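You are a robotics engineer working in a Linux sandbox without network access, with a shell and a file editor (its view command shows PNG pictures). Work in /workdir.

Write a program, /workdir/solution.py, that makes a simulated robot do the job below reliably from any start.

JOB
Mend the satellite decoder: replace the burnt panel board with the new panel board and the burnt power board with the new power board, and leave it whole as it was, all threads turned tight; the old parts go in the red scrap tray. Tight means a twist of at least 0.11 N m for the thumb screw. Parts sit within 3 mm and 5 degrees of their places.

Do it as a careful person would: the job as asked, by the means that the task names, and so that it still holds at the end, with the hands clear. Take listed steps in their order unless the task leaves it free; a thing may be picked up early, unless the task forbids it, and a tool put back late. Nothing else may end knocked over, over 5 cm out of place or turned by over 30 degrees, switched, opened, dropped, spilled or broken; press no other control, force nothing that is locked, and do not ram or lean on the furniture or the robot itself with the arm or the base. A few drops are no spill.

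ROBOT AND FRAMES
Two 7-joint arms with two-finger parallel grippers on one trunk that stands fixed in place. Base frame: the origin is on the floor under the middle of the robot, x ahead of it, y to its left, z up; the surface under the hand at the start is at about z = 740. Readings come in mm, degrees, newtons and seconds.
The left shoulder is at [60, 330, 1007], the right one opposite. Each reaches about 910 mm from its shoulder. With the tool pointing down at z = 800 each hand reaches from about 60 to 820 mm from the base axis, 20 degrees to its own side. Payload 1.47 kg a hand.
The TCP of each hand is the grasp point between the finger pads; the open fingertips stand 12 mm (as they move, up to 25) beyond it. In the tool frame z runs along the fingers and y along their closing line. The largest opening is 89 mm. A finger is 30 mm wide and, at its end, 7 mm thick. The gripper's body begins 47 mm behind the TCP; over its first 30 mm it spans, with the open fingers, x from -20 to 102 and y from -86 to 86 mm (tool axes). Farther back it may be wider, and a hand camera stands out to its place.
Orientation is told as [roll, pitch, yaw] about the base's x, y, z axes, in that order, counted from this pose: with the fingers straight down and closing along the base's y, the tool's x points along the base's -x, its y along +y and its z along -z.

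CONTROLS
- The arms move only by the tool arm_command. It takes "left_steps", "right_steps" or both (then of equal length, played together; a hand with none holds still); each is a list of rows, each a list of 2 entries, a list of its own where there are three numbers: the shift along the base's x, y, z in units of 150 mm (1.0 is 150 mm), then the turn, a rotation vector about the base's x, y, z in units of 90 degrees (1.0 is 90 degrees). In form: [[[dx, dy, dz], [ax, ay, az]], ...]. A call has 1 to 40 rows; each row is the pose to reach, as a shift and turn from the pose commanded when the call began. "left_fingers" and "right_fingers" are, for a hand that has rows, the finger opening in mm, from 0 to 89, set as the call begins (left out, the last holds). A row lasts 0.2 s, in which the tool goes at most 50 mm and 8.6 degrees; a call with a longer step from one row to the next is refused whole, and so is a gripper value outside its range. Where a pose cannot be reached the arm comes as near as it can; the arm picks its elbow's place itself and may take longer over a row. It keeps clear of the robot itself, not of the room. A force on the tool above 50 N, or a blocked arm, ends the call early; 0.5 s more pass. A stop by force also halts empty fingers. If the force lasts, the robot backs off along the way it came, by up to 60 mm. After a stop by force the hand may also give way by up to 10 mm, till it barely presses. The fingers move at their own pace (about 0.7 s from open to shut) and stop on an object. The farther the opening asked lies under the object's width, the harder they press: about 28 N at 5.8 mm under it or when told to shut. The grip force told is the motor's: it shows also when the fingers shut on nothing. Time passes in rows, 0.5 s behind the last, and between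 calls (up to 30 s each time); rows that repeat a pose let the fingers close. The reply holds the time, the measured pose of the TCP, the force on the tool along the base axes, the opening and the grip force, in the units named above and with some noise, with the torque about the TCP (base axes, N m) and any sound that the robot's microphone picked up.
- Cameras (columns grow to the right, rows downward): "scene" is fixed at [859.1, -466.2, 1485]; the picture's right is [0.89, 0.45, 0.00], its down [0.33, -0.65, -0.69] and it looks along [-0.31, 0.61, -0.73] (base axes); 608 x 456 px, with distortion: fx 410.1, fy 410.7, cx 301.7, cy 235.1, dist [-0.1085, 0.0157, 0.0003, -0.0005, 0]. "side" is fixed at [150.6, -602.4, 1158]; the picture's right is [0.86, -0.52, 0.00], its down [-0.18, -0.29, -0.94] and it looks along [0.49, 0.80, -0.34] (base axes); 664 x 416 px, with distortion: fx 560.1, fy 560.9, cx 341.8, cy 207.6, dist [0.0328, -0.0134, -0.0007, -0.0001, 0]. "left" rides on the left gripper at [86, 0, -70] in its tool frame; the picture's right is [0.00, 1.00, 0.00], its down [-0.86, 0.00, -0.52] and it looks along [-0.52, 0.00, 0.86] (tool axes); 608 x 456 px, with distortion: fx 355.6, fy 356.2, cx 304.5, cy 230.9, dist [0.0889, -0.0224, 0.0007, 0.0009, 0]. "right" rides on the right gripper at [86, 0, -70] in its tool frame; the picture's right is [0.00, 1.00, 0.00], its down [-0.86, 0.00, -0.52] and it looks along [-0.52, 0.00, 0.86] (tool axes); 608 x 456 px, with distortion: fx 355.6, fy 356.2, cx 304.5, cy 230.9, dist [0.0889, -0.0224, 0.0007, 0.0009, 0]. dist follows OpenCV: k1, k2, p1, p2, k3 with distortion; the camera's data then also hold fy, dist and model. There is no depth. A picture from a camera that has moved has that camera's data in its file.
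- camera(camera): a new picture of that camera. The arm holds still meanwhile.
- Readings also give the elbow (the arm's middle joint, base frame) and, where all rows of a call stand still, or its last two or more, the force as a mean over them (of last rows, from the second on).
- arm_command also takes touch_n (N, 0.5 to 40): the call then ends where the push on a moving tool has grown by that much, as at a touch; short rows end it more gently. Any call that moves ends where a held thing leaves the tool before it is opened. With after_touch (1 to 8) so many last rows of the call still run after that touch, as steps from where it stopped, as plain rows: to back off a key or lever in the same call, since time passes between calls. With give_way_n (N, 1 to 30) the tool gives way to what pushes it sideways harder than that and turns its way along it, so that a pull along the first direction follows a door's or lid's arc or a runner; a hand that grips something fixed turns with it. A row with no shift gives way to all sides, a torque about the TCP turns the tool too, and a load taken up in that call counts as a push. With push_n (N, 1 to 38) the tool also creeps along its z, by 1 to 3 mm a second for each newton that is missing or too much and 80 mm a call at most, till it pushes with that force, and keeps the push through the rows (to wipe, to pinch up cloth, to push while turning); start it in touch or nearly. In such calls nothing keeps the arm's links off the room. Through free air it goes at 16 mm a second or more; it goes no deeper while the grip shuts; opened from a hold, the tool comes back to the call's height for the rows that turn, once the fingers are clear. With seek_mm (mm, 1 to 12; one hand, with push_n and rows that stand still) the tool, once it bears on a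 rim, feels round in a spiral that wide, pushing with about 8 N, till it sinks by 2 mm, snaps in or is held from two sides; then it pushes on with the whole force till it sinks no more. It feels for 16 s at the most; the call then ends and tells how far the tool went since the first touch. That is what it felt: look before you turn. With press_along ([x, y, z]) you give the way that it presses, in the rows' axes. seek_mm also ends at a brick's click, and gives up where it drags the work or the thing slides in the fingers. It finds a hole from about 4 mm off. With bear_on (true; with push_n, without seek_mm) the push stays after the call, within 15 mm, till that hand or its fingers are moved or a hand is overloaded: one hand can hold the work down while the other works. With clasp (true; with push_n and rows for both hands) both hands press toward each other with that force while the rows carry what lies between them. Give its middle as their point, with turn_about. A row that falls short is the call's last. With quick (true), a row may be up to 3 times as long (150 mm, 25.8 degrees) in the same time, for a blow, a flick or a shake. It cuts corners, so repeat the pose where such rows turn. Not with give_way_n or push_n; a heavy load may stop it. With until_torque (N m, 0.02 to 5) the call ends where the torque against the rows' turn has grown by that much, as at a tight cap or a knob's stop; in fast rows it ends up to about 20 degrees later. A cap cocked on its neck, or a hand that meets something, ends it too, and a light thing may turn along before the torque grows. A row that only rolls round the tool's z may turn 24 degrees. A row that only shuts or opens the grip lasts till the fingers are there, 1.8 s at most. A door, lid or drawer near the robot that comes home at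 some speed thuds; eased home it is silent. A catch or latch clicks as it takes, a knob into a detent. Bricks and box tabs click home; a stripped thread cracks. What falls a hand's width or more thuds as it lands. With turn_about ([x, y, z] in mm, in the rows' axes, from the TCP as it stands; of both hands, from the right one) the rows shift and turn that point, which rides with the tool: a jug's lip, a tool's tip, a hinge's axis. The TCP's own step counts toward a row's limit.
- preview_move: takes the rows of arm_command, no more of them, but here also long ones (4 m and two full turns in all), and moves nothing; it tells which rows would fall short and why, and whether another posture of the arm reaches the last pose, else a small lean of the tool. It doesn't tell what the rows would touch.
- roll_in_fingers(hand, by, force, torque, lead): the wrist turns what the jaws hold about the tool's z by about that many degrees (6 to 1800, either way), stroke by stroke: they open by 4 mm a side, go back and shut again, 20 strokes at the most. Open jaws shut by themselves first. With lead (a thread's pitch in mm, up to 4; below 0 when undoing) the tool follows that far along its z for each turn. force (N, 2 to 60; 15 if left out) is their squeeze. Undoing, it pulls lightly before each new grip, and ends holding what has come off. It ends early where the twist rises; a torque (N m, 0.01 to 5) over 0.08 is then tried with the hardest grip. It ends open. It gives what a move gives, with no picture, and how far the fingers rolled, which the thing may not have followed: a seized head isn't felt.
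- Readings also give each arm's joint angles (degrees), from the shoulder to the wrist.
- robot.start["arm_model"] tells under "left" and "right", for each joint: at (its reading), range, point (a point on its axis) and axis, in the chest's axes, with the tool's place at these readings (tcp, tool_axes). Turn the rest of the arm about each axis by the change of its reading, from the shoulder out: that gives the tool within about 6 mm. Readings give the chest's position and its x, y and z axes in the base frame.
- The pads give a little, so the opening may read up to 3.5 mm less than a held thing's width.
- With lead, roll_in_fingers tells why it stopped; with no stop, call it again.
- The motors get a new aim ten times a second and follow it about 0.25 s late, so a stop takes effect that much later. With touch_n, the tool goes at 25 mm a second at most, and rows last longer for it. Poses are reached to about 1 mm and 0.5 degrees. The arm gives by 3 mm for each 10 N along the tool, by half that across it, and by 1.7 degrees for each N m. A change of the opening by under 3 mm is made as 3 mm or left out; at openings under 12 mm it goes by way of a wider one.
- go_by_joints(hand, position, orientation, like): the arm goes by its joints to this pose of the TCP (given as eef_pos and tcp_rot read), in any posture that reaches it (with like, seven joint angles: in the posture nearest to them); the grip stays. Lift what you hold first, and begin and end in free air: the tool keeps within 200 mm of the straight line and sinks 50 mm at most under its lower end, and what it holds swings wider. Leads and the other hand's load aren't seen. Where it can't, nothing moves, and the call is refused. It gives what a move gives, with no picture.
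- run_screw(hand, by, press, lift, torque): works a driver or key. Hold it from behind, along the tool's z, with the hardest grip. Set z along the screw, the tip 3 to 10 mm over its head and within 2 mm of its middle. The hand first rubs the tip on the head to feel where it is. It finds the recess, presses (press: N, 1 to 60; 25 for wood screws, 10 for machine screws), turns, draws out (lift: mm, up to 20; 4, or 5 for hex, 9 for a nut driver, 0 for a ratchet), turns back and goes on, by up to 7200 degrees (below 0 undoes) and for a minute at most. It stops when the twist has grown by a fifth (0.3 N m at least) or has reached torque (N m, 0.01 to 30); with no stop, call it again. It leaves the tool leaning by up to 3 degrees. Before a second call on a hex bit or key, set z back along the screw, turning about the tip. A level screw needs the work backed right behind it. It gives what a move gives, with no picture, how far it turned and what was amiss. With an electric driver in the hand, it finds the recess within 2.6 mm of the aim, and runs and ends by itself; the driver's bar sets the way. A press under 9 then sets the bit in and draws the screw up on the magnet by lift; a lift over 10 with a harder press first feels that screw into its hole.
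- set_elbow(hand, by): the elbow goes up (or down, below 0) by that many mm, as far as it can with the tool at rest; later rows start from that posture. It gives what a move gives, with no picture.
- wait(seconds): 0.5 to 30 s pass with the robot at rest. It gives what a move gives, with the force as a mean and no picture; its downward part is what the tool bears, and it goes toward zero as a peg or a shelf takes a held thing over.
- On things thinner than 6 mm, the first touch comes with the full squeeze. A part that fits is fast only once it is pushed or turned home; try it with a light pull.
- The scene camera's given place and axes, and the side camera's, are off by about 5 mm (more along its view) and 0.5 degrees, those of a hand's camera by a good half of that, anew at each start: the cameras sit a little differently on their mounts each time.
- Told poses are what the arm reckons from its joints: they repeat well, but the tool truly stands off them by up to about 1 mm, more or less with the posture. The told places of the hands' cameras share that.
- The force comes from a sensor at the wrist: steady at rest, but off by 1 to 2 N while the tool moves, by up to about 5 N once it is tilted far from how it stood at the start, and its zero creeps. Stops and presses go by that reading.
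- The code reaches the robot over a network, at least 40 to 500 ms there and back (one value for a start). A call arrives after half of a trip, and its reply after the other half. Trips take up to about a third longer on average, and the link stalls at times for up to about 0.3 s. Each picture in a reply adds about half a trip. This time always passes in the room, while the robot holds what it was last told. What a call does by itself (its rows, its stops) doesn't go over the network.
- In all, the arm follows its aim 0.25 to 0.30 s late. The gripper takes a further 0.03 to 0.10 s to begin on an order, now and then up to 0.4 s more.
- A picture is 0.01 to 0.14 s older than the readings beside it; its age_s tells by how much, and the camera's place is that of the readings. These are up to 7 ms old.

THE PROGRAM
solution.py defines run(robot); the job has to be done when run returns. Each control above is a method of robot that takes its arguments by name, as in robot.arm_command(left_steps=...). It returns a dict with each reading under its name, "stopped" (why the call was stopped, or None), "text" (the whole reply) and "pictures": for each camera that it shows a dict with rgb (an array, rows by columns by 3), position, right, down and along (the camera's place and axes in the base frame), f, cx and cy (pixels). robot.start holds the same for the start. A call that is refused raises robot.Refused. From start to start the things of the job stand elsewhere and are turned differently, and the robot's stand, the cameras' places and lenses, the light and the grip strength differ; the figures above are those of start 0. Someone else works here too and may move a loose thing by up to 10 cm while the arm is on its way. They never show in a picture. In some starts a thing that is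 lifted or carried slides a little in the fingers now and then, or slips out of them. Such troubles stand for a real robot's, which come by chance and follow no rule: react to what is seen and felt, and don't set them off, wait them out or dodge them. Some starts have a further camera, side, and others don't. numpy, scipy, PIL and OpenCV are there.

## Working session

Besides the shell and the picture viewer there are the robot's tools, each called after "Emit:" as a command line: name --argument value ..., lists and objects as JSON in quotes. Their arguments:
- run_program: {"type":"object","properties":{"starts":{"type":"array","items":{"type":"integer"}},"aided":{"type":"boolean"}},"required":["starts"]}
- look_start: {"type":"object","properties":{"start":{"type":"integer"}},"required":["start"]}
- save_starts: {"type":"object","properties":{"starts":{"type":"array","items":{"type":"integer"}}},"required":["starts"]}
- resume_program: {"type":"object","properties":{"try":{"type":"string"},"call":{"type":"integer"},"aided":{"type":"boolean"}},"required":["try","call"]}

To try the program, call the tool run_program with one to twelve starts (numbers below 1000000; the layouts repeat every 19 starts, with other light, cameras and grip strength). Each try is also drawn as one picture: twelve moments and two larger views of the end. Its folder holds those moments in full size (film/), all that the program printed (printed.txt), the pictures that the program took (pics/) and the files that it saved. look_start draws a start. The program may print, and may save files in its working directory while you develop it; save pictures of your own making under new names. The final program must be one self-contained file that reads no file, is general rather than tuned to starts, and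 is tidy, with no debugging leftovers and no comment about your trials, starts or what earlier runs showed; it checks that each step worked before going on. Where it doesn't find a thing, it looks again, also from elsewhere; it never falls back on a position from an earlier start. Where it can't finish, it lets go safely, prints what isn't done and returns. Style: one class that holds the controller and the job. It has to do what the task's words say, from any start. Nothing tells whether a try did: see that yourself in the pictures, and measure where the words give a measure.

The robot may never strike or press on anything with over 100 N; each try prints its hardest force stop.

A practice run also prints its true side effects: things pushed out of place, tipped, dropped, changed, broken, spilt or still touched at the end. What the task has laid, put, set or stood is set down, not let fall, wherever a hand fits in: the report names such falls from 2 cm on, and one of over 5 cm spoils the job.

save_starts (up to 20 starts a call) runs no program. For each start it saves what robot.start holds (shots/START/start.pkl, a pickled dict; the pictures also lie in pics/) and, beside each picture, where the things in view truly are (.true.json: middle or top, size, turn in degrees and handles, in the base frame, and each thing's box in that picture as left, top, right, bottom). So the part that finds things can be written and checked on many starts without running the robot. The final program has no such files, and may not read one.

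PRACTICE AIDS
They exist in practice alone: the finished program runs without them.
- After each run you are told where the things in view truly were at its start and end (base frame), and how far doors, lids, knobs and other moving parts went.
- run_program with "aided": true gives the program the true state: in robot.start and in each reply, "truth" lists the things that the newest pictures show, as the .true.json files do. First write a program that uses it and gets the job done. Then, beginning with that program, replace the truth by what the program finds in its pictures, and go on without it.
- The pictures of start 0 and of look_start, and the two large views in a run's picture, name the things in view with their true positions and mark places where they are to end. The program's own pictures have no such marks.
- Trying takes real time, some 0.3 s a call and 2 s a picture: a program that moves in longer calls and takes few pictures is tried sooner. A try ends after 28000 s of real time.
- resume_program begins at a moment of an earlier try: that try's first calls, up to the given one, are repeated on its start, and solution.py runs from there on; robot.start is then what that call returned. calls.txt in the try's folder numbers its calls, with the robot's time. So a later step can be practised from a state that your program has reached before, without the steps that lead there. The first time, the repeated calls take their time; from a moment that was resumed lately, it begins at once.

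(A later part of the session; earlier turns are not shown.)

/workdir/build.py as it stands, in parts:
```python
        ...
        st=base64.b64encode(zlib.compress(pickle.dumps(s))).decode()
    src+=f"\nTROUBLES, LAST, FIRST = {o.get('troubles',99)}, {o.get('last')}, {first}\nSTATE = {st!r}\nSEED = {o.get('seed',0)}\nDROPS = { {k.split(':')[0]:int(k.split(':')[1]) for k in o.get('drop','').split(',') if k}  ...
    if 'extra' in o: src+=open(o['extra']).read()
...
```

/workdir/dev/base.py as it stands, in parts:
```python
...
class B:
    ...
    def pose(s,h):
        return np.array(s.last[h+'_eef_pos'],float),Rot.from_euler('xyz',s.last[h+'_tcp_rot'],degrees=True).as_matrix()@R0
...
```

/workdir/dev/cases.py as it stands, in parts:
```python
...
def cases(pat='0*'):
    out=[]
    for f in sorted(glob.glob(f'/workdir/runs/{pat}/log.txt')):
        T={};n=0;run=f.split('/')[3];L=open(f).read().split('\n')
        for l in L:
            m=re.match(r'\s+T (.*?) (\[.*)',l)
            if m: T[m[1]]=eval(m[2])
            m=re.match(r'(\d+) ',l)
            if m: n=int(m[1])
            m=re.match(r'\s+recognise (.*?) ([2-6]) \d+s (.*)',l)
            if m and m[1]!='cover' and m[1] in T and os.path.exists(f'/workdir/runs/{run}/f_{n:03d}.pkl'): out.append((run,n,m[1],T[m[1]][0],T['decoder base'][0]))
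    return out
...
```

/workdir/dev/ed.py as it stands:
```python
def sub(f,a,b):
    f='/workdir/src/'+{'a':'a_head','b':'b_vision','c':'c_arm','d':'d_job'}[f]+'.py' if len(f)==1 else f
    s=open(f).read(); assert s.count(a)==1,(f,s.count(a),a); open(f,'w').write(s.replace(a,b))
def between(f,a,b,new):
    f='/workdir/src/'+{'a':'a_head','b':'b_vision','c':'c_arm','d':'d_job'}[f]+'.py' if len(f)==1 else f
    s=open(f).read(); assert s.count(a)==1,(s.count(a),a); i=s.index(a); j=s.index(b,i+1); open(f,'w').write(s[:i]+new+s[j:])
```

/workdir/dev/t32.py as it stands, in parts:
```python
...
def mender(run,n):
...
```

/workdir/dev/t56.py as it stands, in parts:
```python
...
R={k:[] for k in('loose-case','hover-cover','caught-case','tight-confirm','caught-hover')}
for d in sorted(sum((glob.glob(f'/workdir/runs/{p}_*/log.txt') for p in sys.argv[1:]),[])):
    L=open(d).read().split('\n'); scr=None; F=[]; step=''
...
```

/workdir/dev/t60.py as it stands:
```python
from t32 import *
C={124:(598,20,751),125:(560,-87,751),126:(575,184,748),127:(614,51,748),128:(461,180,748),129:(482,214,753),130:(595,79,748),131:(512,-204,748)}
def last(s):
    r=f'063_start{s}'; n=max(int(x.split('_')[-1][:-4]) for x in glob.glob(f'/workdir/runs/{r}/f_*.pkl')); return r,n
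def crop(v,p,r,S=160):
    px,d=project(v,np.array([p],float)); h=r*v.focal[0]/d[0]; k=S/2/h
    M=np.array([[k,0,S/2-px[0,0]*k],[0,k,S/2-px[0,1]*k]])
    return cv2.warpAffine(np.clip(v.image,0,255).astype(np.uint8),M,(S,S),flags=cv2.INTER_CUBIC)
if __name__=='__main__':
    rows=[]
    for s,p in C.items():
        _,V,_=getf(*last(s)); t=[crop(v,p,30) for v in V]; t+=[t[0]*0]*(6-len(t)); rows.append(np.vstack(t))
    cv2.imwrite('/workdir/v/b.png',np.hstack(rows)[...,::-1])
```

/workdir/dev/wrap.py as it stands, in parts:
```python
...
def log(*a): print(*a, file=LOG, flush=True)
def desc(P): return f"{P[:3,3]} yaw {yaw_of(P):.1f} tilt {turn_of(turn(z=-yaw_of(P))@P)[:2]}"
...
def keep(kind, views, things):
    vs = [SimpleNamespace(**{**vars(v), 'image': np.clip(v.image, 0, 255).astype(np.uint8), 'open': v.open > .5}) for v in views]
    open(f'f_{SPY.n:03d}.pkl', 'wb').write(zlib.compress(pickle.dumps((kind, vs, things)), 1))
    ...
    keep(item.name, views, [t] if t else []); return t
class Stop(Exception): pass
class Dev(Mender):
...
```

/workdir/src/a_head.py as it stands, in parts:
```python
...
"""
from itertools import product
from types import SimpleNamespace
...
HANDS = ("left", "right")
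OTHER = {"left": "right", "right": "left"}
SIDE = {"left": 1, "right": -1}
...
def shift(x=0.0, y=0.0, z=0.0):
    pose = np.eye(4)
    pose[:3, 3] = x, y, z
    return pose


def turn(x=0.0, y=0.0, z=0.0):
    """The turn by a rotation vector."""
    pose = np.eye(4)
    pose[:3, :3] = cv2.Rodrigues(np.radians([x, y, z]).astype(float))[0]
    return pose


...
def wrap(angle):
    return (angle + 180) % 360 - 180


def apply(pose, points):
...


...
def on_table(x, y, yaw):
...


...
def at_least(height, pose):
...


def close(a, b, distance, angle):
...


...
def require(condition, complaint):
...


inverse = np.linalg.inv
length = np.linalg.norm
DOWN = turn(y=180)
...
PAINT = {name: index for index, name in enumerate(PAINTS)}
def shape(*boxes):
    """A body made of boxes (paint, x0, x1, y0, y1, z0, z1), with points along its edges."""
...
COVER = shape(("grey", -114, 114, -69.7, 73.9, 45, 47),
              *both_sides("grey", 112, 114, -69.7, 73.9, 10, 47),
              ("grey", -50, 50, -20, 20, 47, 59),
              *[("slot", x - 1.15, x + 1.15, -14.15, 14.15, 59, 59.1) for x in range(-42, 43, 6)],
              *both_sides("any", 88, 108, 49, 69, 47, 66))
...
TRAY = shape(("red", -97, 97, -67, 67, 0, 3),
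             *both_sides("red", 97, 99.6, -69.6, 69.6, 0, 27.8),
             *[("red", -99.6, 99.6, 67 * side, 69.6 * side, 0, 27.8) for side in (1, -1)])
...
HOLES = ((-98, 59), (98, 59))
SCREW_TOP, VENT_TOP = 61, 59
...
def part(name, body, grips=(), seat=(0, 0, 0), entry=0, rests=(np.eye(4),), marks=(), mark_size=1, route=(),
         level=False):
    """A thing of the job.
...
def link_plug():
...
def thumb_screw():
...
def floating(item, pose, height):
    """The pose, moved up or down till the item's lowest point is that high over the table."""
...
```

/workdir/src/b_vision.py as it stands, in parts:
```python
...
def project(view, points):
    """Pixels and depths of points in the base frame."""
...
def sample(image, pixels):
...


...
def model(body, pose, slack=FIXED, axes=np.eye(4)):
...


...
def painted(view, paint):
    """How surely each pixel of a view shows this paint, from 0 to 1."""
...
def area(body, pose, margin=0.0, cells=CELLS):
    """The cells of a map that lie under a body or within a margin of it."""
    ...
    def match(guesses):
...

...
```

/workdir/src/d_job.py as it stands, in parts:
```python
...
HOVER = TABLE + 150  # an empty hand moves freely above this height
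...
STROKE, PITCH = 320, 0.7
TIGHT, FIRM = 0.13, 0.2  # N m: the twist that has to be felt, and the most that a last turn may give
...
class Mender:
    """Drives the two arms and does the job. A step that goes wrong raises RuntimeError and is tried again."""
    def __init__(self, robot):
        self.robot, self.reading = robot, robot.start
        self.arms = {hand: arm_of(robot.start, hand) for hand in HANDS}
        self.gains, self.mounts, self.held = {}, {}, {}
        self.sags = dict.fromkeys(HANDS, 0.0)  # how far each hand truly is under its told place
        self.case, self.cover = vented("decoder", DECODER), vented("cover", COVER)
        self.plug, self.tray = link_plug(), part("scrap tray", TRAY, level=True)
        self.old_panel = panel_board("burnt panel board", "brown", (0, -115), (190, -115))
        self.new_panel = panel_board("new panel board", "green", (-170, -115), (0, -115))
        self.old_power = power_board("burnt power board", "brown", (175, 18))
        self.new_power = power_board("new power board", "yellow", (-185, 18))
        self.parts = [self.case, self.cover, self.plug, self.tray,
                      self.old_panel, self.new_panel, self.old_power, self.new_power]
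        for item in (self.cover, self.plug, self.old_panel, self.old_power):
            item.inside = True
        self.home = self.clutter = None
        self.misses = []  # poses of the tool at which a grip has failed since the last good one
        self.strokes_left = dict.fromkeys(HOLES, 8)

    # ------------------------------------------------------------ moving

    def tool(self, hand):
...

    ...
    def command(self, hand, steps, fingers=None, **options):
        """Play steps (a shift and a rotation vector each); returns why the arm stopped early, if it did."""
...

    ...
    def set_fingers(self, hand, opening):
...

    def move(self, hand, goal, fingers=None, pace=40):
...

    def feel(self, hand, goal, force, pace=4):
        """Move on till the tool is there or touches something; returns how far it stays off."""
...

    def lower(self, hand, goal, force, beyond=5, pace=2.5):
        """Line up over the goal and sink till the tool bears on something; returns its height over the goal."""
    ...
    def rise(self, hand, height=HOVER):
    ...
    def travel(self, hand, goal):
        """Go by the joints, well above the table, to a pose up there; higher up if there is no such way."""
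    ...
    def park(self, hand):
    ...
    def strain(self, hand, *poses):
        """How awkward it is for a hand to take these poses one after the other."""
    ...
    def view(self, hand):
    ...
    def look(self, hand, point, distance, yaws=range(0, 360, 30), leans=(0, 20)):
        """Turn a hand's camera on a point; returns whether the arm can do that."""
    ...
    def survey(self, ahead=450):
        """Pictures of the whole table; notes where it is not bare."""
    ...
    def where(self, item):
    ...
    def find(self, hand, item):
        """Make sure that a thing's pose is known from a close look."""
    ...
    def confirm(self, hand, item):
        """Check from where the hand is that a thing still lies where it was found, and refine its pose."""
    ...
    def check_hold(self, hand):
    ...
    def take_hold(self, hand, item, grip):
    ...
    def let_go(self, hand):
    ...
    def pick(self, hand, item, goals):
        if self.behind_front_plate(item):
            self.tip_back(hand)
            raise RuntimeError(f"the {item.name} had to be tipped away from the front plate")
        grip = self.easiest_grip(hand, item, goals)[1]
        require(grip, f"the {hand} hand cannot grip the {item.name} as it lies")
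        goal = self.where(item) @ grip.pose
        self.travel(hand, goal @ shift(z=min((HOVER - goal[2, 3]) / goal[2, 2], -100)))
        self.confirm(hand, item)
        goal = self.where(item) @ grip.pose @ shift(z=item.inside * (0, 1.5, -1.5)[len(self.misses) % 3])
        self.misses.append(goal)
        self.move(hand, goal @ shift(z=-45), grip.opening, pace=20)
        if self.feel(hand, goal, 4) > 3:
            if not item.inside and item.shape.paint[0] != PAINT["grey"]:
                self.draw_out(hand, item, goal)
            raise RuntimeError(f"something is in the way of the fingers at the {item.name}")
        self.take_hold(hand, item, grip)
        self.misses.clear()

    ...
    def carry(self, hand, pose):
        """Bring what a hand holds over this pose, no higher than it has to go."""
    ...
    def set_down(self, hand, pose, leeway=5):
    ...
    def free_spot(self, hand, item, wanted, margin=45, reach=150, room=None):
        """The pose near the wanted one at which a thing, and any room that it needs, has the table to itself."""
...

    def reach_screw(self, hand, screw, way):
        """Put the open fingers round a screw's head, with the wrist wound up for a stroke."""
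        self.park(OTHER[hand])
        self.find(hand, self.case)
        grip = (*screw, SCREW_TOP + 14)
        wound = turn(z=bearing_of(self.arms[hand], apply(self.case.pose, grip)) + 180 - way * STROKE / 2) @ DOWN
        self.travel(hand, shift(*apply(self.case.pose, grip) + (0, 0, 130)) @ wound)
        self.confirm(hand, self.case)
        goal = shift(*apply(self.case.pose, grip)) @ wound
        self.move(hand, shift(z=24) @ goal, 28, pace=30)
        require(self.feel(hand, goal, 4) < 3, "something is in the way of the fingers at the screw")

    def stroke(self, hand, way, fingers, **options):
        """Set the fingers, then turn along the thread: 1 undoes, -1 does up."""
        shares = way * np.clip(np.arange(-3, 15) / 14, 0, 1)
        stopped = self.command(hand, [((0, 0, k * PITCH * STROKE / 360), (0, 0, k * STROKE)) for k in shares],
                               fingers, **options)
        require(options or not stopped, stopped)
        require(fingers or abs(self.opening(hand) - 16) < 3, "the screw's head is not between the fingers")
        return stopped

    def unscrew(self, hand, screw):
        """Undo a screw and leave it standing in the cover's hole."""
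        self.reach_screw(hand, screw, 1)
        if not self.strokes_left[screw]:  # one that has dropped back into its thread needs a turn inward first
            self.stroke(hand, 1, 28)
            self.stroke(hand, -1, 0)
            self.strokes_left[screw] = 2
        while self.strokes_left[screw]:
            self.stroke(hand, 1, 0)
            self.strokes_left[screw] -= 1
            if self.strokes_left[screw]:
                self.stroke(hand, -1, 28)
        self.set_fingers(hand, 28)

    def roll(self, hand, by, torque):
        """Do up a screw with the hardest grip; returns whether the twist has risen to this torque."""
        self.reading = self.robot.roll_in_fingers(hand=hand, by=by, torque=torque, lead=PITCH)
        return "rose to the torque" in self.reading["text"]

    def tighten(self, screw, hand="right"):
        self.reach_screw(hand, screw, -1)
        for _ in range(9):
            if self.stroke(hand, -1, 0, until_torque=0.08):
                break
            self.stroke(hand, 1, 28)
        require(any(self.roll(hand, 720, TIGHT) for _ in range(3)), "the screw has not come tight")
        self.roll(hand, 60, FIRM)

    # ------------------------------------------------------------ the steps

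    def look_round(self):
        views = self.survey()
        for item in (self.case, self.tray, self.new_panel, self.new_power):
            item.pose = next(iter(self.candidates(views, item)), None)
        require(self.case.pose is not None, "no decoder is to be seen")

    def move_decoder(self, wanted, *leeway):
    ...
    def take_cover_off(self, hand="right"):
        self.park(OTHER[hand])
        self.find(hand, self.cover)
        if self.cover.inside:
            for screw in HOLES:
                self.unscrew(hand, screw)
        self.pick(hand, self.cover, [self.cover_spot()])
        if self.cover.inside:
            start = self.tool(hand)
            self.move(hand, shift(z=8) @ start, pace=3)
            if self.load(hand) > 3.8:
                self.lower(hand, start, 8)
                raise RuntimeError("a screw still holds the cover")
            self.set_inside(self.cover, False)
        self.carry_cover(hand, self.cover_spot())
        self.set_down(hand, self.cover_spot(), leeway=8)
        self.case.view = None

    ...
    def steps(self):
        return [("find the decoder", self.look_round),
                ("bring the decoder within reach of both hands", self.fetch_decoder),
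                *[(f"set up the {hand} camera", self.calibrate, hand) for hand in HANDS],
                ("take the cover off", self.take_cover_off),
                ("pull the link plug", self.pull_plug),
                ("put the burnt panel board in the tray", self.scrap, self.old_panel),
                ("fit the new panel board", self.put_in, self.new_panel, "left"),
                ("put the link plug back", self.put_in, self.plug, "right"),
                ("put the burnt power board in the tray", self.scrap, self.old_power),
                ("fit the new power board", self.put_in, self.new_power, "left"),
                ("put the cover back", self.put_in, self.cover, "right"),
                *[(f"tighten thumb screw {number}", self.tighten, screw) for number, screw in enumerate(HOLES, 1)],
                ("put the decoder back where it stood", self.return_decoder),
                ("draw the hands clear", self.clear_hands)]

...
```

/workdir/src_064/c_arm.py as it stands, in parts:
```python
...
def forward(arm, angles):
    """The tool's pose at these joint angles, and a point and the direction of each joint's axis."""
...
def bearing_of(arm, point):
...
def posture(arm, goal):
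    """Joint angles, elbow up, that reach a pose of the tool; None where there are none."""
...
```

View /workdir/v/d.png

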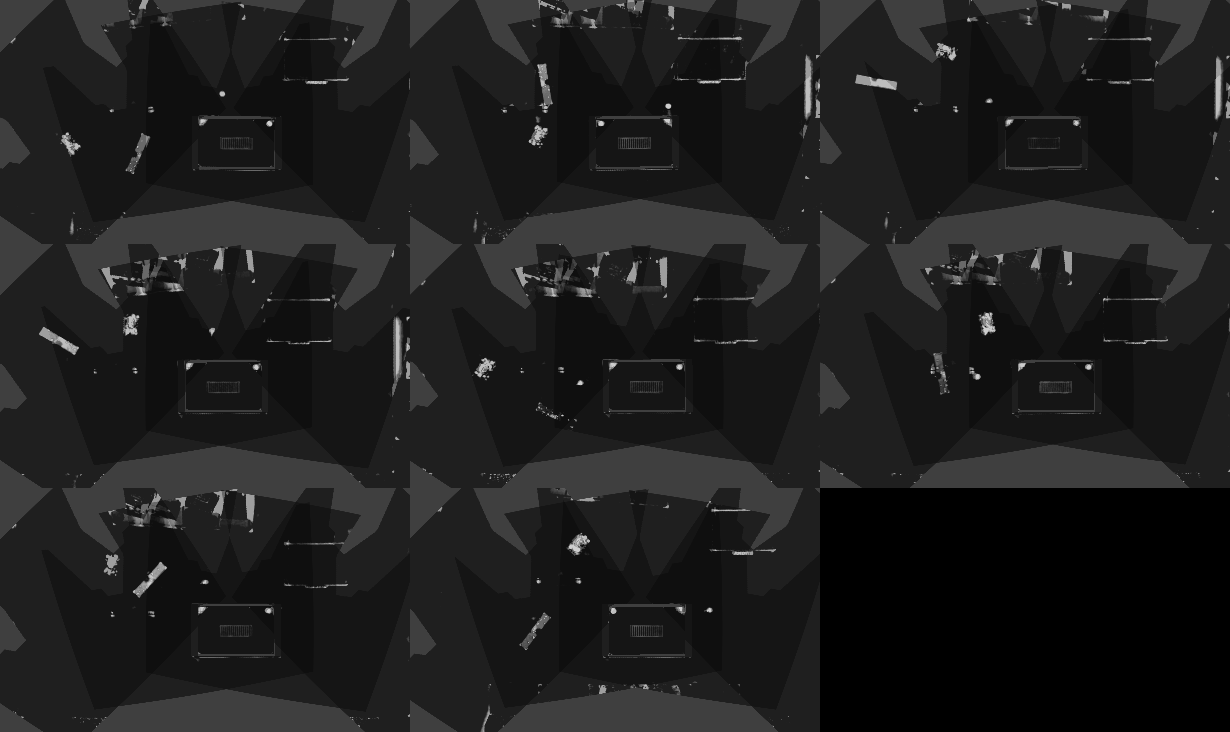

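```bash
cd /workdir && cat > /tmp/e.py <<'EOF'
from ed import *
sub('d','''        self.plug, self.tray = link_plug(), part("scrap tray", TRAY, level=True)
''','''        self.plug, self.screw, self.tray = link_plug(), thumb_screw(), part("scrap tray", TRAY, level=True)
''')
sub('d','''        self.strokes_left = dict.fromkeys(HOLES, 8)
''','''        self.strokes_left = dict.fromkeys(HOLES, 8)
        self.maybe_empty = set()  # holes in which no screw could be done up
''')
between('d','''    def reach_screw(self''','''    def stroke(self''','''    def reach_screw(self, hand, hole, way):
        """Put the open fingers round a screw's head, with the wrist wound up for a stroke."""
        self.park(OTHER[hand])
        self.find(hand, self.case)
        grip = (*hole, SCREW_TOP + 14)
        wound = turn(z=bearing_of(self.arms[hand], apply(self.case.pose, grip)) + 180 - way * STROKE / 2) @ DOWN
        self.travel(hand, shift(*apply(self.case.pose, grip) + (0, 0, 130)) @ wound)
        self.confirm(hand, self.case)
        goal = shift(*apply(self.case.pose, grip)) @ wound
        self.move(hand, shift(z=24) @ goal, 28, pace=30)
        require(self.feel(hand, goal, 4) < 3, "something is in the way of the fingers at the screw")

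''')
between('d','''    def unscrew(self''','''    def roll(self''','''    def unscrew(self, hand, hole):
        """Undo a screw and leave it standing in the cover's hole."""
        self.reach_screw(hand, hole, 1)
        if not self.strokes_left[hole]:  # one that has dropped back into its thread needs a turn inward first
            self.stroke(hand, 1, 28)
            self.stroke(hand, -1, 0)
            self.strokes_left[hole] = 2
        while self.strokes_left[hole]:
            self.stroke(hand, 1, 0)
            self.strokes_left[hole] -= 1
            if self.strokes_left[hole]:
                self.stroke(hand, -1, 28)
        self.set_fingers(hand, 28)

''')
between('d','''    def tighten(self''','''    # ------------------------------------------------------------ the steps''','''    def supports(self):
        """Models of what a stray screw can lie on, besides the table."""
        top = shape(*COVER.boxes[:3], ("steel", *COVER.boxes[3][1:]))  # the vent is as bright as a screw
        return [model(top, self.case.pose), model(TRAY, self.tray.pose)]

    def spot_screw(self, hand, point):
        """Look straight down for a screw near a point; is it there?"""
        self.park(OTHER[hand])
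        if not self.look(hand, point, 250, leans=[-21]):
            return False
        self.screw.view = self.view(hand)
        self.screw.pose = recognise_screw(self.screw.view, point, self.supports())
        return self.screw.pose is not None

    def find_screw(self):
        """Search for a screw that has jumped out of the cover; returns the hand that has seen it."""
        taken = [area(item.shape, item.pose, 6) for item in (self.old_panel, self.old_power) if not item.inside]
        for point in islice(glints(self.survey(), self.supports(), np.any(taken, 0)), 5):
            hand = HANDS[int(point[1] < 0)]
            if self.spot_screw(hand, point):
                if length((inverse(self.case.pose) @ self.screw.pose)[:2, 3] - HOLES, axis=1).min() > 6:
                    return hand
        return None

    def take_screw(self, hand):
        """Lay the stray screw out on a free part of the table, then take its head from behind."""
        screw, grip = self.screw, self.screw.grips[-1]
        ready = min((on_table(520, 230 * SIDE[hand], yaw) @ shift(z=8) for yaw in range(0, 360, 30)),
                    key=lambda pose: self.strain(hand, pose @ grip.pose))
        spot = self.free_spot(hand, part("room", shape(("any", -130, 30, -60, 60, 0, 1))), ready, 15, 250)
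        spot = floating(screw, spot @ turn(y=-15), 0)  # tip up, so that it cannot come to rest on its tip
        self.pick(hand, screw, [spot])
        require(screw.grip.pose[1, 1] ** 2 > 0.99 > screw.pose[2, 0], "the screw has to be laid down and gripped anew")
        self.carry(hand, spot)
        self.set_down(hand, spot)
        require(self.spot_screw(hand, spot[:3, 3]) and close(screw.pose, spot, 25, 35), "the screw has rolled away")
        goal = screw.pose @ grip.pose
        self.travel(hand, at_least(HOVER, goal))
        self.move(hand, shift(z=30) @ goal, grip.opening, pace=20)
        require(self.feel(hand, goal, 3) < 3, "something is in the way of the fingers at the screw")
        self.take_hold(hand, screw, grip)

    def set_screw_in(self, hand, hole):
        """Turn the held screw upright, feel its tip into a hole of the cover and leave it standing there."""
        goals = [shift(*hole, SCREW_TOP) @ turn(z=yaw) @ turn(y=90) @ inverse(self.screw.in_hand)
                 for yaw in 90 - np.sign(hole[0]) * np.array([0, 45, 90])]
        goal = min(goals, key=lambda goal: self.strain(hand, self.case.pose @ goal))
        self.travel(hand, at_least(HOVER + 30, self.case.pose @ goal))
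        self.confirm(hand, self.case)
        goal = self.case.pose @ goal
        self.move(hand, shift(z=25) @ goal, pace=20)
        self.check_hold(hand)
        require(self.lower(hand, goal, 2.5, pace=2) < 8, "the screw has come down on something")
        self.command(hand, np.zeros((2, 2, 3)), push_n=8, seek_mm=5, press_along=[0, 0, -1])
        self.let_go(hand)

    def tighten(self, hole, hand="right"):
        finder = hole in self.maybe_empty and self.find_screw()
        if finder:
            self.take_screw(finder)
            self.maybe_empty.remove(hole)
            self.set_screw_in(finder, hole)
        self.maybe_empty.add(hole)
        self.reach_screw(hand, hole, -1)
        for _ in range(9):
            if self.stroke(hand, -1, 0, until_torque=0.08):
                break
            self.stroke(hand, 1, 28)
        require(any(self.roll(hand, 720, TIGHT) for _ in range(3)), "the screw has not come tight")
        self.roll(hand, 60, FIRM)

''')
sub('d','''            for screw in HOLES:
                self.unscrew(hand, screw)''','''            for hole in HOLES:
                self.unscrew(hand, hole)''')
sub('d','''self.tighten, screw) for number, screw in enumerate(HOLES, 1)]''','''self.tighten, hole) for number, hole in enumerate(HOLES, 1)]''')
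sub('d','''        self.confirm(hand, item)
        goal = self.where(item)''','''        if item is not self.screw:
            self.confirm(hand, item)
        goal = self.where(item)''')
sub('d','''            if not item.inside and item.shape.paint[0] != PAINT["grey"]:''','''            if not item.inside and item.shape.boxes[0][0] not in ("grey", "steel"):''')
sub('a','from itertools import product','from itertools import islice, product')
sub('/workdir/dev/wrap.py','''class Stop(Exception): pass''','''_screw, _glints = recognise_screw, glints
def recognise_screw(view, point, scenery):
    P = _screw(view, point, scenery); log('   screw', point, None if P is None else desc(P)); keep('screw', [view], (point, scenery, P)); return P
def glints(views, scenery, elsewhere):
    G = list(_glints(views, scenery, elsewhere)); log('   glints', *G[:6]); keep('glints', views, (scenery, elsewhere)); return G
class Stop(Exception): pass''')
EOF
PYTHONPATH=$PYTHONPATH:/workdir/dev python /tmp/e.py && python build.py final && cd dev && cat > t63.py <<'EOF'
from t60 import *
r,n=last(126); m=mender(r,n); g=m.screw.grips[-1]; print(g.pose.round(2))
for h in HANDS:
  for x,y in ((520,230),(450,250),(600,250),(620,50),(520,350)):
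    print(h,x,y,[ (lambda c: int(c) if c<1e5 else -1)(m.strain(h,on_table(x,y*SIDE[h],yaw)@shift(z=8)@g.pose)) for yaw in range(0,360,30)])
  for hole in HOLES:
    print(hole,[m.strain(h,m.case.pose@shift(*hole, SCREW_TOP) @ turn(z=yaw) @ turn(y=90) @g.pose) for yaw in 90 - np.sign(hole[0]) * np.array([0, 45, 90])])
for yaw in (0,30,60,90,120,-30,-60,-90):
  a=posture(m.arms['right'],on_table(520,-230,yaw)@shift(z=8)@g.pose)
  if a is not None: print(yaw,a.round(),forward(m.arms['right'],a)[1][[3,5,6]].round().tolist())
EOF
python t63.py
```

```text
[[  0.42  -0.     0.91 -17.68]
 [ -0.    -1.    -0.     0.  ]
 [  0.91   0.    -0.42  17.36]
 [  0.     0.     0.     1.  ]]
left 520 230 [18, 15, 5, 2, 5, -1, -1, 4, 0, 3, 13, 18]
left 450 250 [-1, 21, 12, 9, 12, 23, 11, 12, 7, 10, 19, -1]
left 600 250 [5, 10, 0, 1, -1, -1, -1, -1, 0, 0, 5, 19]
left 620 50 [9, 0, 1, -1, -1, -1, -1, -1, 0, 0, 5, 0]
left 520 350 [21, 16, 11, 4, 4, 10, -1, -1, 3, 2, 9, 21]
(-98, 59) [np.float64(1.0564275477888463), np.float64(1.9670477846648402), np.float64(3.111458029615797)]
(98, 59) [np.float64(1.0540351162666106), inf, np.float64(0.07965589426069397)]
right 520 230 [18, 17, 13, 3, 0, 4, -1, -1, 5, 2, 6, 16]
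right 450 250 [-1, -1, 19, 10, 7, 12, 12, 23, 13, 9, 13, 22]
right 600 250 [5, 19, 4, 0, 0, -1, -1, -1, -1, 2, 1, 11]
right 620 50 [10, 0, 5, 0, 0, -1, -1, -1, -1, -1, 1, 0]
right 520 350 [20, 20, 9, 2, 3, -1, -1, 11, 5, 5, 11, 16]
(-98, 59) [inf, inf, inf]
(98, 59) [np.float64(0.5620912681706354), np.float64(1.1930722881488374), np.float64(2.035385647073414)]
0 [  -7.   21.   25.  154. -159.   61.  168.] [[210.0, -327.0, 1264.0], [310.0, -245.0, 937.0], [367.0, -230.0, 829.0]]
30 [  28.   22.  -25.  153.  149.   63. -167.] [[204.0, -279.0, 1262.0], [330.0, -321.0, 937.0], [387.0, -307.0, 829.0]]
60 [ -12.   27.    0.  138.  100.   61. -163.] [[234.0, -367.0, 1246.0], [396.0, -401.0, 936.0], [443.0, -363.0, 829.0]]
90 [ -15.   38.    0.  116.   66.   74. -154.] [[274.0, -387.0, 1206.0], [486.0, -443.0, 932.0], [520.0, -383.0, 829.0]]
120 [ -11.   53.    0.   87.   43.   93. -151.] [[320.0, -380.0, 1142.0], [595.0, -433.0, 930.0], [597.0, -363.0, 829.0]]
-30 [  35.   25.    0.  141. -108.   60.  166.] [[200.0, -231.0, 1251.0], [328.0, -141.0, 936.0], [387.0, -153.0, 829.0]]
-60 [ 39.  36.   0. 121. -71.  71. 155.] [[225.0, -195.0, 1215.0], [386.0, -62.0, 932.0], [443.0, -97.0, 829.0]]
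-90 [ 37.  50.   0.  93. -47.  89. 151.] [[267.0, -177.0, 1156.0], [483.0, -17.0, 930.0], [520.0, -77.0, 829.0]]
```

```bash
cd /workdir && cat > /tmp/e.py <<'EOF'
from ed import *
sub('d','''        ready = min((on_table(520, 230 * SIDE[hand], yaw) @ shift(z=8) for yaw in range(0, 360, 30)),
                    key=lambda pose: self.strain(hand, pose @ grip.pose))
''','''        ready = on_table(500, 250 * SIDE[hand], -90 * SIDE[hand])
''')
sub('d','''        goals = [shift(*hole, SCREW_TOP) @ turn(z=yaw) @ turn(y=90) @ inverse(self.screw.in_hand)
                 for yaw in 90 - np.sign(hole[0]) * np.array([0, 45, 90])]
        goal = min(goals, key=lambda goal: self.strain(hand, self.case.pose @ goal))
''','''        goals = [shift(*hole, SCREW_TOP) @ turn(z=yaw) @ turn(y=90) @ inverse(self.screw.in_hand)
                 for yaw in range(0, 360, 45)]
        goal = min(goals, key=lambda goal: self.strain(hand, self.case.pose @ goal) - length(goal[:2, 3]) / 2)
''')
EOF
PYTHONPATH=$PYTHONPATH:/workdir/dev python /tmp/e.py && cat > dev/x8.py <<'EOF'
def lose(s):
    k=int(RNG.integers(2)); screw=HOLES[k]; s.lost=k; h='right'; s.strokes_left[screw]=8; s.maybe_empty.clear()
    s.unscrew(h,screw); s.set_fingers(h,0); s.move(h,shift(z=25)@s.tool(h),pace=8)
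    on=RNG.random()<0.35
    if on: p=apply(s.case.pose,(screw[0]*RNG.uniform(.7,.9),RNG.uniform(20,55),47+40))
    else: p=apply(s.case.pose,(screw[0]*RNG.uniform(1.3,2.2),RNG.uniform(0,130),55)) if RNG.random()<.6 else apply(s.case.pose,(screw[0]*RNG.uniform(.5,1.2),RNG.uniform(105,180),55))
    s.rise(h); t=shift(*p)@turn(z=RNG.uniform(0,360))@turn(y=25)@DOWN
    s.travel(h,at_least(HOVER,t)); s.feel(h,t,5,pace=10); s.set_fingers(h,40); s.robot.wait(seconds=3); s.rise(h); s.robot.wait(seconds=5)
    s.maybe_empty.add(screw); s.case.view=None
def _steps(s):
    S=Mender.steps(s); T=[('tighten thumb screw 1',lambda: s.tighten(HOLES[s.lost]))]
    if s.first: return T
    return S[:4]+([('lose',lambda: lose(s))]+T)*(LAST or 1)
Dev.steps=_steps
EOF
python build.py dev extra=dev/x8.py troubles=3
```

```text
(no output)
```

Emit:
run_program --starts '[124,126,127,131]' --aided true

```text
start 124: the program ran to its end; ended at 370 s after 146 calls; force stops 0; side effects: none; picture: runs/067_start124/film.png
truly, at the start (base frame, mm): decoder base middle [604.0, 33.0, 763.0], turned -49.0 degrees; new power board middle [450.0, 481.0, 752.0], turned 42.0 degrees; new panel board middle [419.0, 274.0, 744.0], turned 156.0 degrees; vented cover middle [604.0, 33.0, 774.0], turned -49.0 degrees; thumb screw middle [583.0, 144.0, 789.0], turned -49.0 degrees; thumb screw middle [711.0, -4.0, 789.0], turned -49.0 degrees; red scrap tray top [700.0, -260.0, 744.0], turned -90.0 degrees; scrap tray middle [700.0, -260.0, 754.0], turned -90.0 degrees
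truly, at the end (base frame, mm): decoder base middle [452.0, -17.0, 763.0], turned -92.0 degrees; new power board middle [450.0, 481.0, 752.0], turned 42.0 degrees; new panel board middle [419.0, 274.0, 744.0], turned 156.0 degrees; vented cover middle [452.0, -17.0, 774.0], turned -92.0 degrees; thumb screw middle [513.0, 78.0, 789.0], turned 108.0 degrees; thumb screw middle [505.0, -117.0, 789.0], turned -92.0 degrees; red scrap tray top [700.0, -260.0, 744.0], turned -90.0 degrees; scrap tray middle [700.0, -260.0, 754.0], turned -90.0 degrees; decoder leaflet middle [902.0, 170.0, 873.0], turned -85.0 degrees
The decoder is mended.
clock 370.2 calls 146

start 126: the program ran to its end; ended at 309 s after 153 calls; force stops 0; side effects: none; picture: runs/067_start126/film.png
truly, at the start (base frame, mm): decoder base middle [656.0, 67.0, 763.0], turned -81.0 degrees; new power board middle [724.0, 311.0, 752.0], turned -109.0 degrees; new panel board middle [630.0, 520.0, 744.0], turned 80.0 degrees; vented cover middle [657.0, 67.0, 774.0], turned -81.0 degrees; thumb screw middle [698.0, 173.0, 789.0], turned -81.0 degrees; thumb screw middle [728.0, -21.0, 789.0], turned -81.0 degrees; red scrap tray top [700.0, -210.0, 744.0], turned -90.0 degrees; scrap tray middle [700.0, -210.0, 754.0], turned -90.0 degrees
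truly, at the end (base frame, mm): decoder base middle [452.0, 19.0, 763.0], turned -89.0 degrees; new power board middle [724.0, 311.0, 752.0], turned -109.0 degrees; new panel board middle [630.0, 520.0, 744.0], turned 80.0 degrees; vented cover middle [452.0, 19.0, 774.0], turned -89.0 degrees; thumb screw middle [574.0, 187.0, 748.0], turned -170.0 degrees; thumb screw middle [510.0, -78.0, 789.0], turned -89.0 degrees; red scrap tray top [700.0, -210.0, 744.0], turned -90.0 degrees; scrap tray middle [700.0, -210.0, 754.0], turned -90.0 degrees; decoder leaflet middle [901.0, 33.0, 873.0], turned -94.0 degrees; control board middle [440.0, -595.0, 756.0], turned -90.0 degrees
stopped
clock 309.2 calls 153

start 127: the program ran to its end; ended at 331 s after 167 calls; force stops 0; side effects: none; picture: runs/067_start127/film.png
truly, at the start (base frame, mm): decoder base middle [563.0, 54.0, 763.0], turned -135.0 degrees; new power board middle [641.0, 292.0, 752.0], turned -7.0 degrees; new panel board middle [591.0, 509.0, 744.0], turned -121.0 degrees; vented cover middle [563.0, 54.0, 774.0], turned -135.0 degrees; thumb screw middle [673.0, 84.0, 789.0], turned -135.0 degrees; thumb screw middle [535.0, -56.0, 789.0], turned -135.0 degrees; red scrap tray top [650.0, -210.0, 744.0], turned -90.0 degrees; scrap tray middle [650.0, -210.0, 754.0], turned -90.0 degrees
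truly, at the end (base frame, mm): decoder base middle [452.0, 16.0, 763.0], turned -89.0 degrees; new power board middle [641.0, 292.0, 752.0], turned -7.0 degrees; new panel board middle [591.0, 509.0, 744.0], turned -121.0 degrees; vented cover middle [452.0, 16.0, 774.0], turned -89.0 degrees; thumb screw middle [644.0, 71.0, 747.0], turned -100.0 degrees; thumb screw middle [510.0, -81.0, 789.0], turned -89.0 degrees; red scrap tray top [650.0, -210.0, 744.0], turned -90.0 degrees; decoder leaflet middle [839.0, 141.0, 873.0], turned -84.0 degrees; scrap tray middle [650.0, -210.0, 754.0], turned -90.0 degrees; control board middle [390.0, -595.0, 756.0], turned -90.0 degrees; fence unit panel middle [565.0, -650.0, 766.0], turned -90.0 degrees
stopped
clock 330.9 calls 167

start 131: the program ran to its end; ended at 345 s after 173 calls; force stops 0; side effects: none; picture: runs/067_start131/film.png
truly, at the start (base frame, mm): decoder base middle [629.0, -36.0, 763.0], turned -53.0 degrees; new power board middle [715.0, 181.0, 752.0], turned -44.0 degrees; new panel board middle [450.0, 311.0, 744.0], turned -37.0 degrees; vented cover middle [630.0, -36.0, 774.0], turned -53.0 degrees; thumb screw middle [617.0, 77.0, 789.0], turned -53.0 degrees; thumb screw middle [734.0, -81.0, 789.0], turned -53.0 degrees; red scrap tray top [750.0, -310.0, 744.0], turned -90.0 degrees
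truly, at the end (base frame, mm): decoder base middle [451.0, -21.0, 763.0], turned -90.0 degrees; new power board middle [715.0, 181.0, 752.0], turned -44.0 degrees; new panel board middle [450.0, 311.0, 744.0], turned -37.0 degrees; vented cover middle [451.0, -21.0, 774.0], turned -90.0 degrees; thumb screw middle [509.0, 76.0, 789.0], turned -90.0 degrees; thumb screw middle [501.0, -287.0, 751.0], turned 64.0 degrees; red scrap tray top [750.0, -310.0, 744.0], turned -90.0 degrees; scrap tray middle [750.0, -310.0, 754.0], turned -90.0 degrees; control board middle [490.0, -695.0, 756.0], turned -90.0 degrees
stopped
clock 344.4 calls 173
```

```bash
cd /workdir && cat > dev/sl <<'EOF'
#!/bin/bash
awk '/===== tighten/,0' /workdir/runs/$1/log.txt | grep -v -E "T (new|link|burnt|red|scrap|dec|vent|con|fen)|swing|rise|pic |fit conf|recognise|${2:-zzz}" | cut -c1-${W:-150}
EOF
chmod +x dev/sl; W=330 dev/sl 067_start124 'stroke' | head -60; for s in 126 127 131; do echo $s; dev/sl 067_start$s | grep -E '   screw|!!!|T thumb' | head -14; done
python build.py final; cd dev; cat > t64.py <<'EOF'
from t60 import *
import re,ast
def cases(pat):
  for d in sorted(glob.glob(f'/workdir/runs/{pat}')):
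    r=d.split('/')[-1]; n=0; T=[]
    for l in open(d+'/log.txt'):
        m=re.match(r'(\d+) ',l)
        if m: n=int(m[1])
        if 'T thumb' in l: T=ast.literal_eval(l[l.index('['):])+T[:2]*0 if l.count('(')>1 else ast.literal_eval(l[l.index('['):])+T[:2]
        if l.startswith('   screw'):
            kind,V,(pt,sc,P)=pickle.loads(zlib.decompress(open(f'{d}/f_{n:03d}.pkl','rb').read())); v=V[0]; v.image=v.image.astype(np.float32); v.open=v.open.astype(np.float32)
            t=min(T,key=lambda t:length(t[:3]-pt)); yield r,n,v,pt,sc,(t if length(t[:3]-pt)<25 else None)
if __name__=='__main__':
  tiles=[]; seen=set()
  for r,n,v,pt,sc,t in cases(sys.argv[1]):
    key=(r,tuple((pt/8).round()),t and t[4])
    if key in seen or pt[2]>780 and (not t or t[4]<5) and len(sys.argv)<3: continue
    seen.add(key); P=recognise_screw(v,pt,sc)
    pts=np.insert(np.mgrid[-25:25:.25,-25:25:.25].transpose(1,2,0)+pt[:2],2,pt[2],2); px=project(v,pts)[0]
    im=np.clip(sample(v.image,px),0,255).astype(np.uint8); vo=(sample(painted(v,'steel'),px)*255).astype(np.uint8)[...,None].repeat(3,2)
    if P is not None:
        a,b=((apply(P,[(0,0,0),(16,0,0)])[:,:2]-pt[:2]+25)*4)[:,::-1].astype(int)
        cv2.circle(vo,tuple(map(int,a)),32,(255,0,0),1); cv2.line(vo,tuple(map(int,a)),tuple(map(int,b)),(255,0,0),1)
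    cv2.putText(im,f'{r[-3:]}:{n} {t and t[4]}',(2,12),0,.45,(255,255,255)); tiles.append(np.hstack([im,vo]))
  while len(tiles)%3: tiles.append(tiles[0]*0)
  cv2.imwrite('/workdir/v/e.png',np.vstack([np.hstack(tiles[i:i+3]) for i in range(0,len(tiles),3)])[...,::-1])
EOF
python t64.py '067_*'
```

```text
===== tighten thumb screw 1 80
87 t193 survey>look>set_fingers r 499.4 -118.7 1105.5 | 0 21 -10 F 0.0 0.6 -0.3 Tz 0.03 w 88.8 0 q 1 -148 
   glints [ 507.  -120.   795.1] [585.  21. 748.] [516.   84.  795.1] [444. 459. 748.] [546. 231. 748.] [423. 474. 748.]
   screw [ 507.  -120.   795.1] [ 508.  -115.   795.1] yaw -90.0 tilt [0. 0.]
   screw [585.  21. 748.] [587.  19. 748.] yaw 144.0 tilt [0. 0.]
97 t209 take_screw>pick>move l 586.7 19.0 812.7 | 0 0 -36 F 0.4 -0.2 0.0 Tz 0.01 w 27.2 0 q -23 164 
98 t212 take_screw>pick>feel l 586.8 19.3 767.7 | 0 0 -36 F 0.3 -0.3 0.0 Tz 0.0 w 27.2 0 q -22 163 
99 t213 pick>take_hold>set_fingers l 586.8 19.2 767.8 | 0 0 -36 F 0.3 -0.5 0.2 Tz 0.0 w 15.5 28 q -22 163 
      T thumb screw [(583.0, 22.0, 748.0, -126.0, 90), (508.0, -119.0, 789.0, -90.0, 0)]
100 t214 take_screw>carry>move l 587.8 19.7 793.6 | 0 0 -36 F 0.4 -0.1 -0.4 Tz 0.0 w 15.5 28 q -22 163 
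      T thumb screw [(583.0, 23.0, 773.0, -126.0, 90), (508.0, -119.0, 789.0, -90.0, 0)]
      T thumb screw [(583.0, 23.0, 870.0, -126.0, 90), (508.0, -119.0, 789.0, -90.0, 0)]
      T thumb screw [(642.0, 178.0, 892.0, -4.0, 104), (508.0, -119.0, 789.0, -90.0, 0)]
103 t224 take_screw>carry>move l 641.3 187.4 795.4 | 0 15 90 F 0.9 -0.8 0.2 Tz -0.04 w 15.5 28 q 4 -93 
      T thumb screw [(641.0, 177.0, 777.0, -4.0, 104), (508.0, -119.0, 789.0, -90.0, 0)]
104 t226 take_screw>set_down>lower l 642.5 187.6 768.6 | 0 15 90 F 1.5 -1.0 0.8 Tz -0.04 w 15.5 28 q 3 -94 TOUCH
      T thumb screw [(642.0, 177.0, 750.0, -4.0, 104), (508.0, -119.0, 789.0, -90.0, 0)]
105 t227 set_down>let_go>set_fingers l 642.4 187.6 768.5 | 0 15 90 F 1.2 -0.8 0.5 Tz -0.04 w 27.2 0 q 3 -94 
      T thumb screw [(642.0, 175.0, 748.0, 0.0, 90), (508.0, -119.0, 789.0, -90.0, 0)]
108 t232 spot_screw>look>set_fingers l 642.4 235.4 906.1 | 0 21 90 F 1.3 -1.1 0.4 Tz -0.07 w 88.8 0 q 0 -100 
   screw [642.  183.  749.3] [642. 183. 748.] yaw -90.0 tilt [0. 0.]
111 t235 tighten>take_screw>move l 642.0 200.5 795.6 | 0 65 90 F 4.0 -2.9 2.3 Tz -0.55 w 26.5 0 q 3 -138 
112 t238 tighten>take_screw>feel l 641.4 200.5 766.4 | -1 65 89 F 4.1 -2.8 2.2 Tz -0.56 w 26.5 0 q 3 -140 
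113 t239 take_screw>take_hold>set_fingers l 641.4 200.5 766.5 | -1 65 89 F 3.9 -3.0 2.8 Tz -0.56 w 15.5 29 q 3 -140 
      T thumb screw [(642.0, 175.0, 748.0, 1.0, 90), (508.0, -119.0, 789.0, -90.0, 0)]
      T thumb screw [(642.0, 176.0, 872.0, 1.0, 90), (508.0, -119.0, 789.0, -90.0, 0)]
      T thumb screw [(642.0, 175.0, 942.0, 1.0, 90), (508.0, -119.0, 789.0, -90.0, 0)]
      T thumb screw [(530.0, 98.0, 958.0, 149.0, 1), (508.0, -119.0, 789.0, -90.0, 0)]
118 t248 set_screw_in>travel>move l 522.6 90.0 920.3 | 0 -25 -135 F 0.7 -1.6 0.5 Tz -0.1 w 15.5 28 q 0 54 
      T thumb screw [(509.0, 77.0, 895.0, 149.0, 1), (508.0, -119.0, 789.0, -90.0, 0)]
120 t249 tighten>set_screw_in>move l 523.4 89.8 844.6 | 0 -25 -136 F 0.9 -1.8 0.3 Tz -0.12 w 15.5 28 q 0 50 
      T thumb screw [(510.0, 77.0, 819.0, 149.0, 1), (508.0, -119.0, 789.0, -90.0, 0)]
121 t253 tighten>set_screw_in>lower l 523.5 90.7 819.0 | 0 -25 -136 F 0.7 -1.9 0.9 Tz -0.09 w 15.5 28 q 1 49 TOUCH
      T thumb screw [(510.0, 78.0, 794.0, 149.0, 0), (509.0, -118.0, 789.0, -90.0, 0)]
122 t270 <lambda>>tighten>set_screw_in l 529.4 90.2 818.2 | 0 -25 -138 F 4.1 3.4 4.7 Tz -0.15 w 15.5 28 q 1 47  the left tool went since the first touch: [5.9, -0.4, -0.8]
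      T thumb screw [(515.0, 78.0, 794.0, 146.0, 0), (505.0, -118.0, 789.0, -93.0, 0)]
123 t272 set_screw_in>let_go>set_fingers l 529.5 90.2 818.1 | 0 -25 -138 F 0.6 -1.6 0.4 Tz -0.1 w 26.5 0 q 1 47 
130 t286 tighten>reach_screw>move r 514.0 77.3 839.1 | 0 0 22 F 0.0 0.7 -0.3 Tz -0.01 w 28.4 0 q 2 -159 
131 t288 tighten>reach_screw>feel r 514.1 78.6 815.4 | 0 0 22 F 0.1 0.8 -0.1 Tz -0.01 w 28.4 0 q 2 -159 
      T thumb screw [(514.0, 78.0, 793.0, -174.0, 0), (505.0, -118.0, 789.0, -93.0, 0)]
      T thumb screw [(514.0, 78.0, 792.0, -134.0, 0), (505.0, -118.0, 789.0, -93.0, 0)]
      T thumb screw [(515.0, 78.0, 792.0, -94.0, 0), (505.0, -118.0, 789.0, -93.0, 0)]
      T thumb screw [(514.0, 78.0, 791.0, -53.0, 0), (505.0, -118.0, 789.0, -93.0, 0)]
      T thumb screw [(514.0, 78.0, 791.0, -14.0, 0), (505.0, -118.0, 789.0, -93.0, 0)]
      T thumb screw [(514.0, 78.0, 791.0, -13.0, 0), (505.0, -118.0, 789.0, -93.0, 0)]
      T thumb screw [(515.0, 78.0, 790.0, 26.0, 0), (505.0, -118.0, 789.0, -93.0, 0)]
      T thumb screw [(514.0, 78.0, 789.0, 144.0, 0), (505.0, -117.0, 789.0, -92.0, 0)]
      T thumb screw [(513.0, 78.0, 789.0, 122.0, 0), (505.0, -117.0, 789.0, -92.0, 0)]
      T thumb screw [(513.0, 78.0, 789.0, 108.0, 0), (505.0, -117.0, 789.0, -92.0, 0)]
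126
   screw [516.  123.  795.1] [515.  126.  795.1] yaw -66.0 tilt [0. 0.]
!!!!! 96 RuntimeError('the left hand has no proper hold of the thumb screw')
   screw [516.  123.  795.1] [515.  126.  795.1] yaw -66.0 tilt [0. 0.]
!!!!! 115 RuntimeError('the left hand has no proper hold of the thumb screw')
   screw [516.  123.  795.1] [516.  125.  795.1] yaw -66.0 tilt [0. 0.]
!!!!! 134 RuntimeError('the left hand has no proper hold of the thumb screw')
   screw [516.  123.  795.1] [515.  126.  795.1] yaw -66.0 tilt [0. 0.]
!!!!! 153 RuntimeError('the left hand has no proper hold of the thumb screw')
127
   screw [510.  -81.  795.1] [510.  -76.  795.1] yaw -90.0 tilt [0. 0.]
   screw [516.  120.  795.1] [507.  125.  795.1] yaw -24.0 tilt [0. 0.]
!!!!! 101 RuntimeError('the left hand has no proper hold of the thumb screw')
   screw [510.  -81.  795.1] [510.  -77.  795.1] yaw -90.0 tilt [0. 0.]
   screw [513.  123.  795.1] [507.  126.  795.1] yaw -24.0 tilt [0. 0.]
!!!!! 123 RuntimeError('the left hand has no proper hold of the thumb screw')
   screw [510.  -81.  795.1] [510.  -77.  795.1] yaw -90.0 tilt [0. 0.]
   screw [513.  123.  795.1] [507.  126.  795.1] yaw -24.0 tilt [0. 0.]
!!!!! 145 RuntimeError('the left hand has no proper hold of the thumb screw')
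   screw [510.  -84.  795.1] [507.  -81.  795.1] yaw 0.0 tilt [0. 0.]
   screw [513.  123.  795.1] [516.  117.  795.1] yaw 114.0 tilt [0. 0.]
!!!!! 167 RuntimeError('the left hand has no proper hold of the thumb screw')
131
   screw [ 513. -219.  748.] [ 510. -220.  748.] yaw 24.0 tilt [0. 0.]
      T thumb screw [(509.0, 76.0, 789.0, -90.0, 0), (513.0, -218.0, 752.0, 180.0, 179)]
      T thumb screw [(509.0, 76.0, 789.0, -90.0, 0), (513.0, -219.0, 777.0, 180.0, 179)]
      T thumb screw [(509.0, 76.0, 789.0, -90.0, 0), (501.0, -268.0, 780.0, -115.0, 165)]
      T thumb screw [(509.0, 76.0, 789.0, -90.0, 0), (502.0, -268.0, 753.0, -115.0, 165)]
      T thumb screw [(509.0, 76.0, 789.0, -90.0, 0), (501.0, -265.0, 751.0, -114.0, 180)]
   screw [ 501.  -270.   749.3] [ 502. -262.  748.] yaw -96.0 tilt [0. 0.]
!!!!! 104 RuntimeError('the screw has rolled away')
   screw [ 501. -264.  748.] [ 498. -267.  748.] yaw 24.0 tilt [0. 0.]
      T thumb screw [(509.0, 76.0, 789.0, -90.0, 0), (405.0, -287.0, 751.0, -117.0, 180)]
!!!!! 121 RuntimeError('the right hand has no proper hold of the thumb screw')
   screw [ 405. -288.  748.] [ 402. -287.  748.] yaw 0.0 tilt [0. 0.]
      T thumb screw [(509.0, 76.0, 789.0, -90.0, 0), (405.0, -287.0, 752.0, -117.0, 180)]
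      T thumb screw [(509.0, 76.0, 789.0, -90.0, 0), (405.0, -287.0, 777.0, -117.0, 180)]
```

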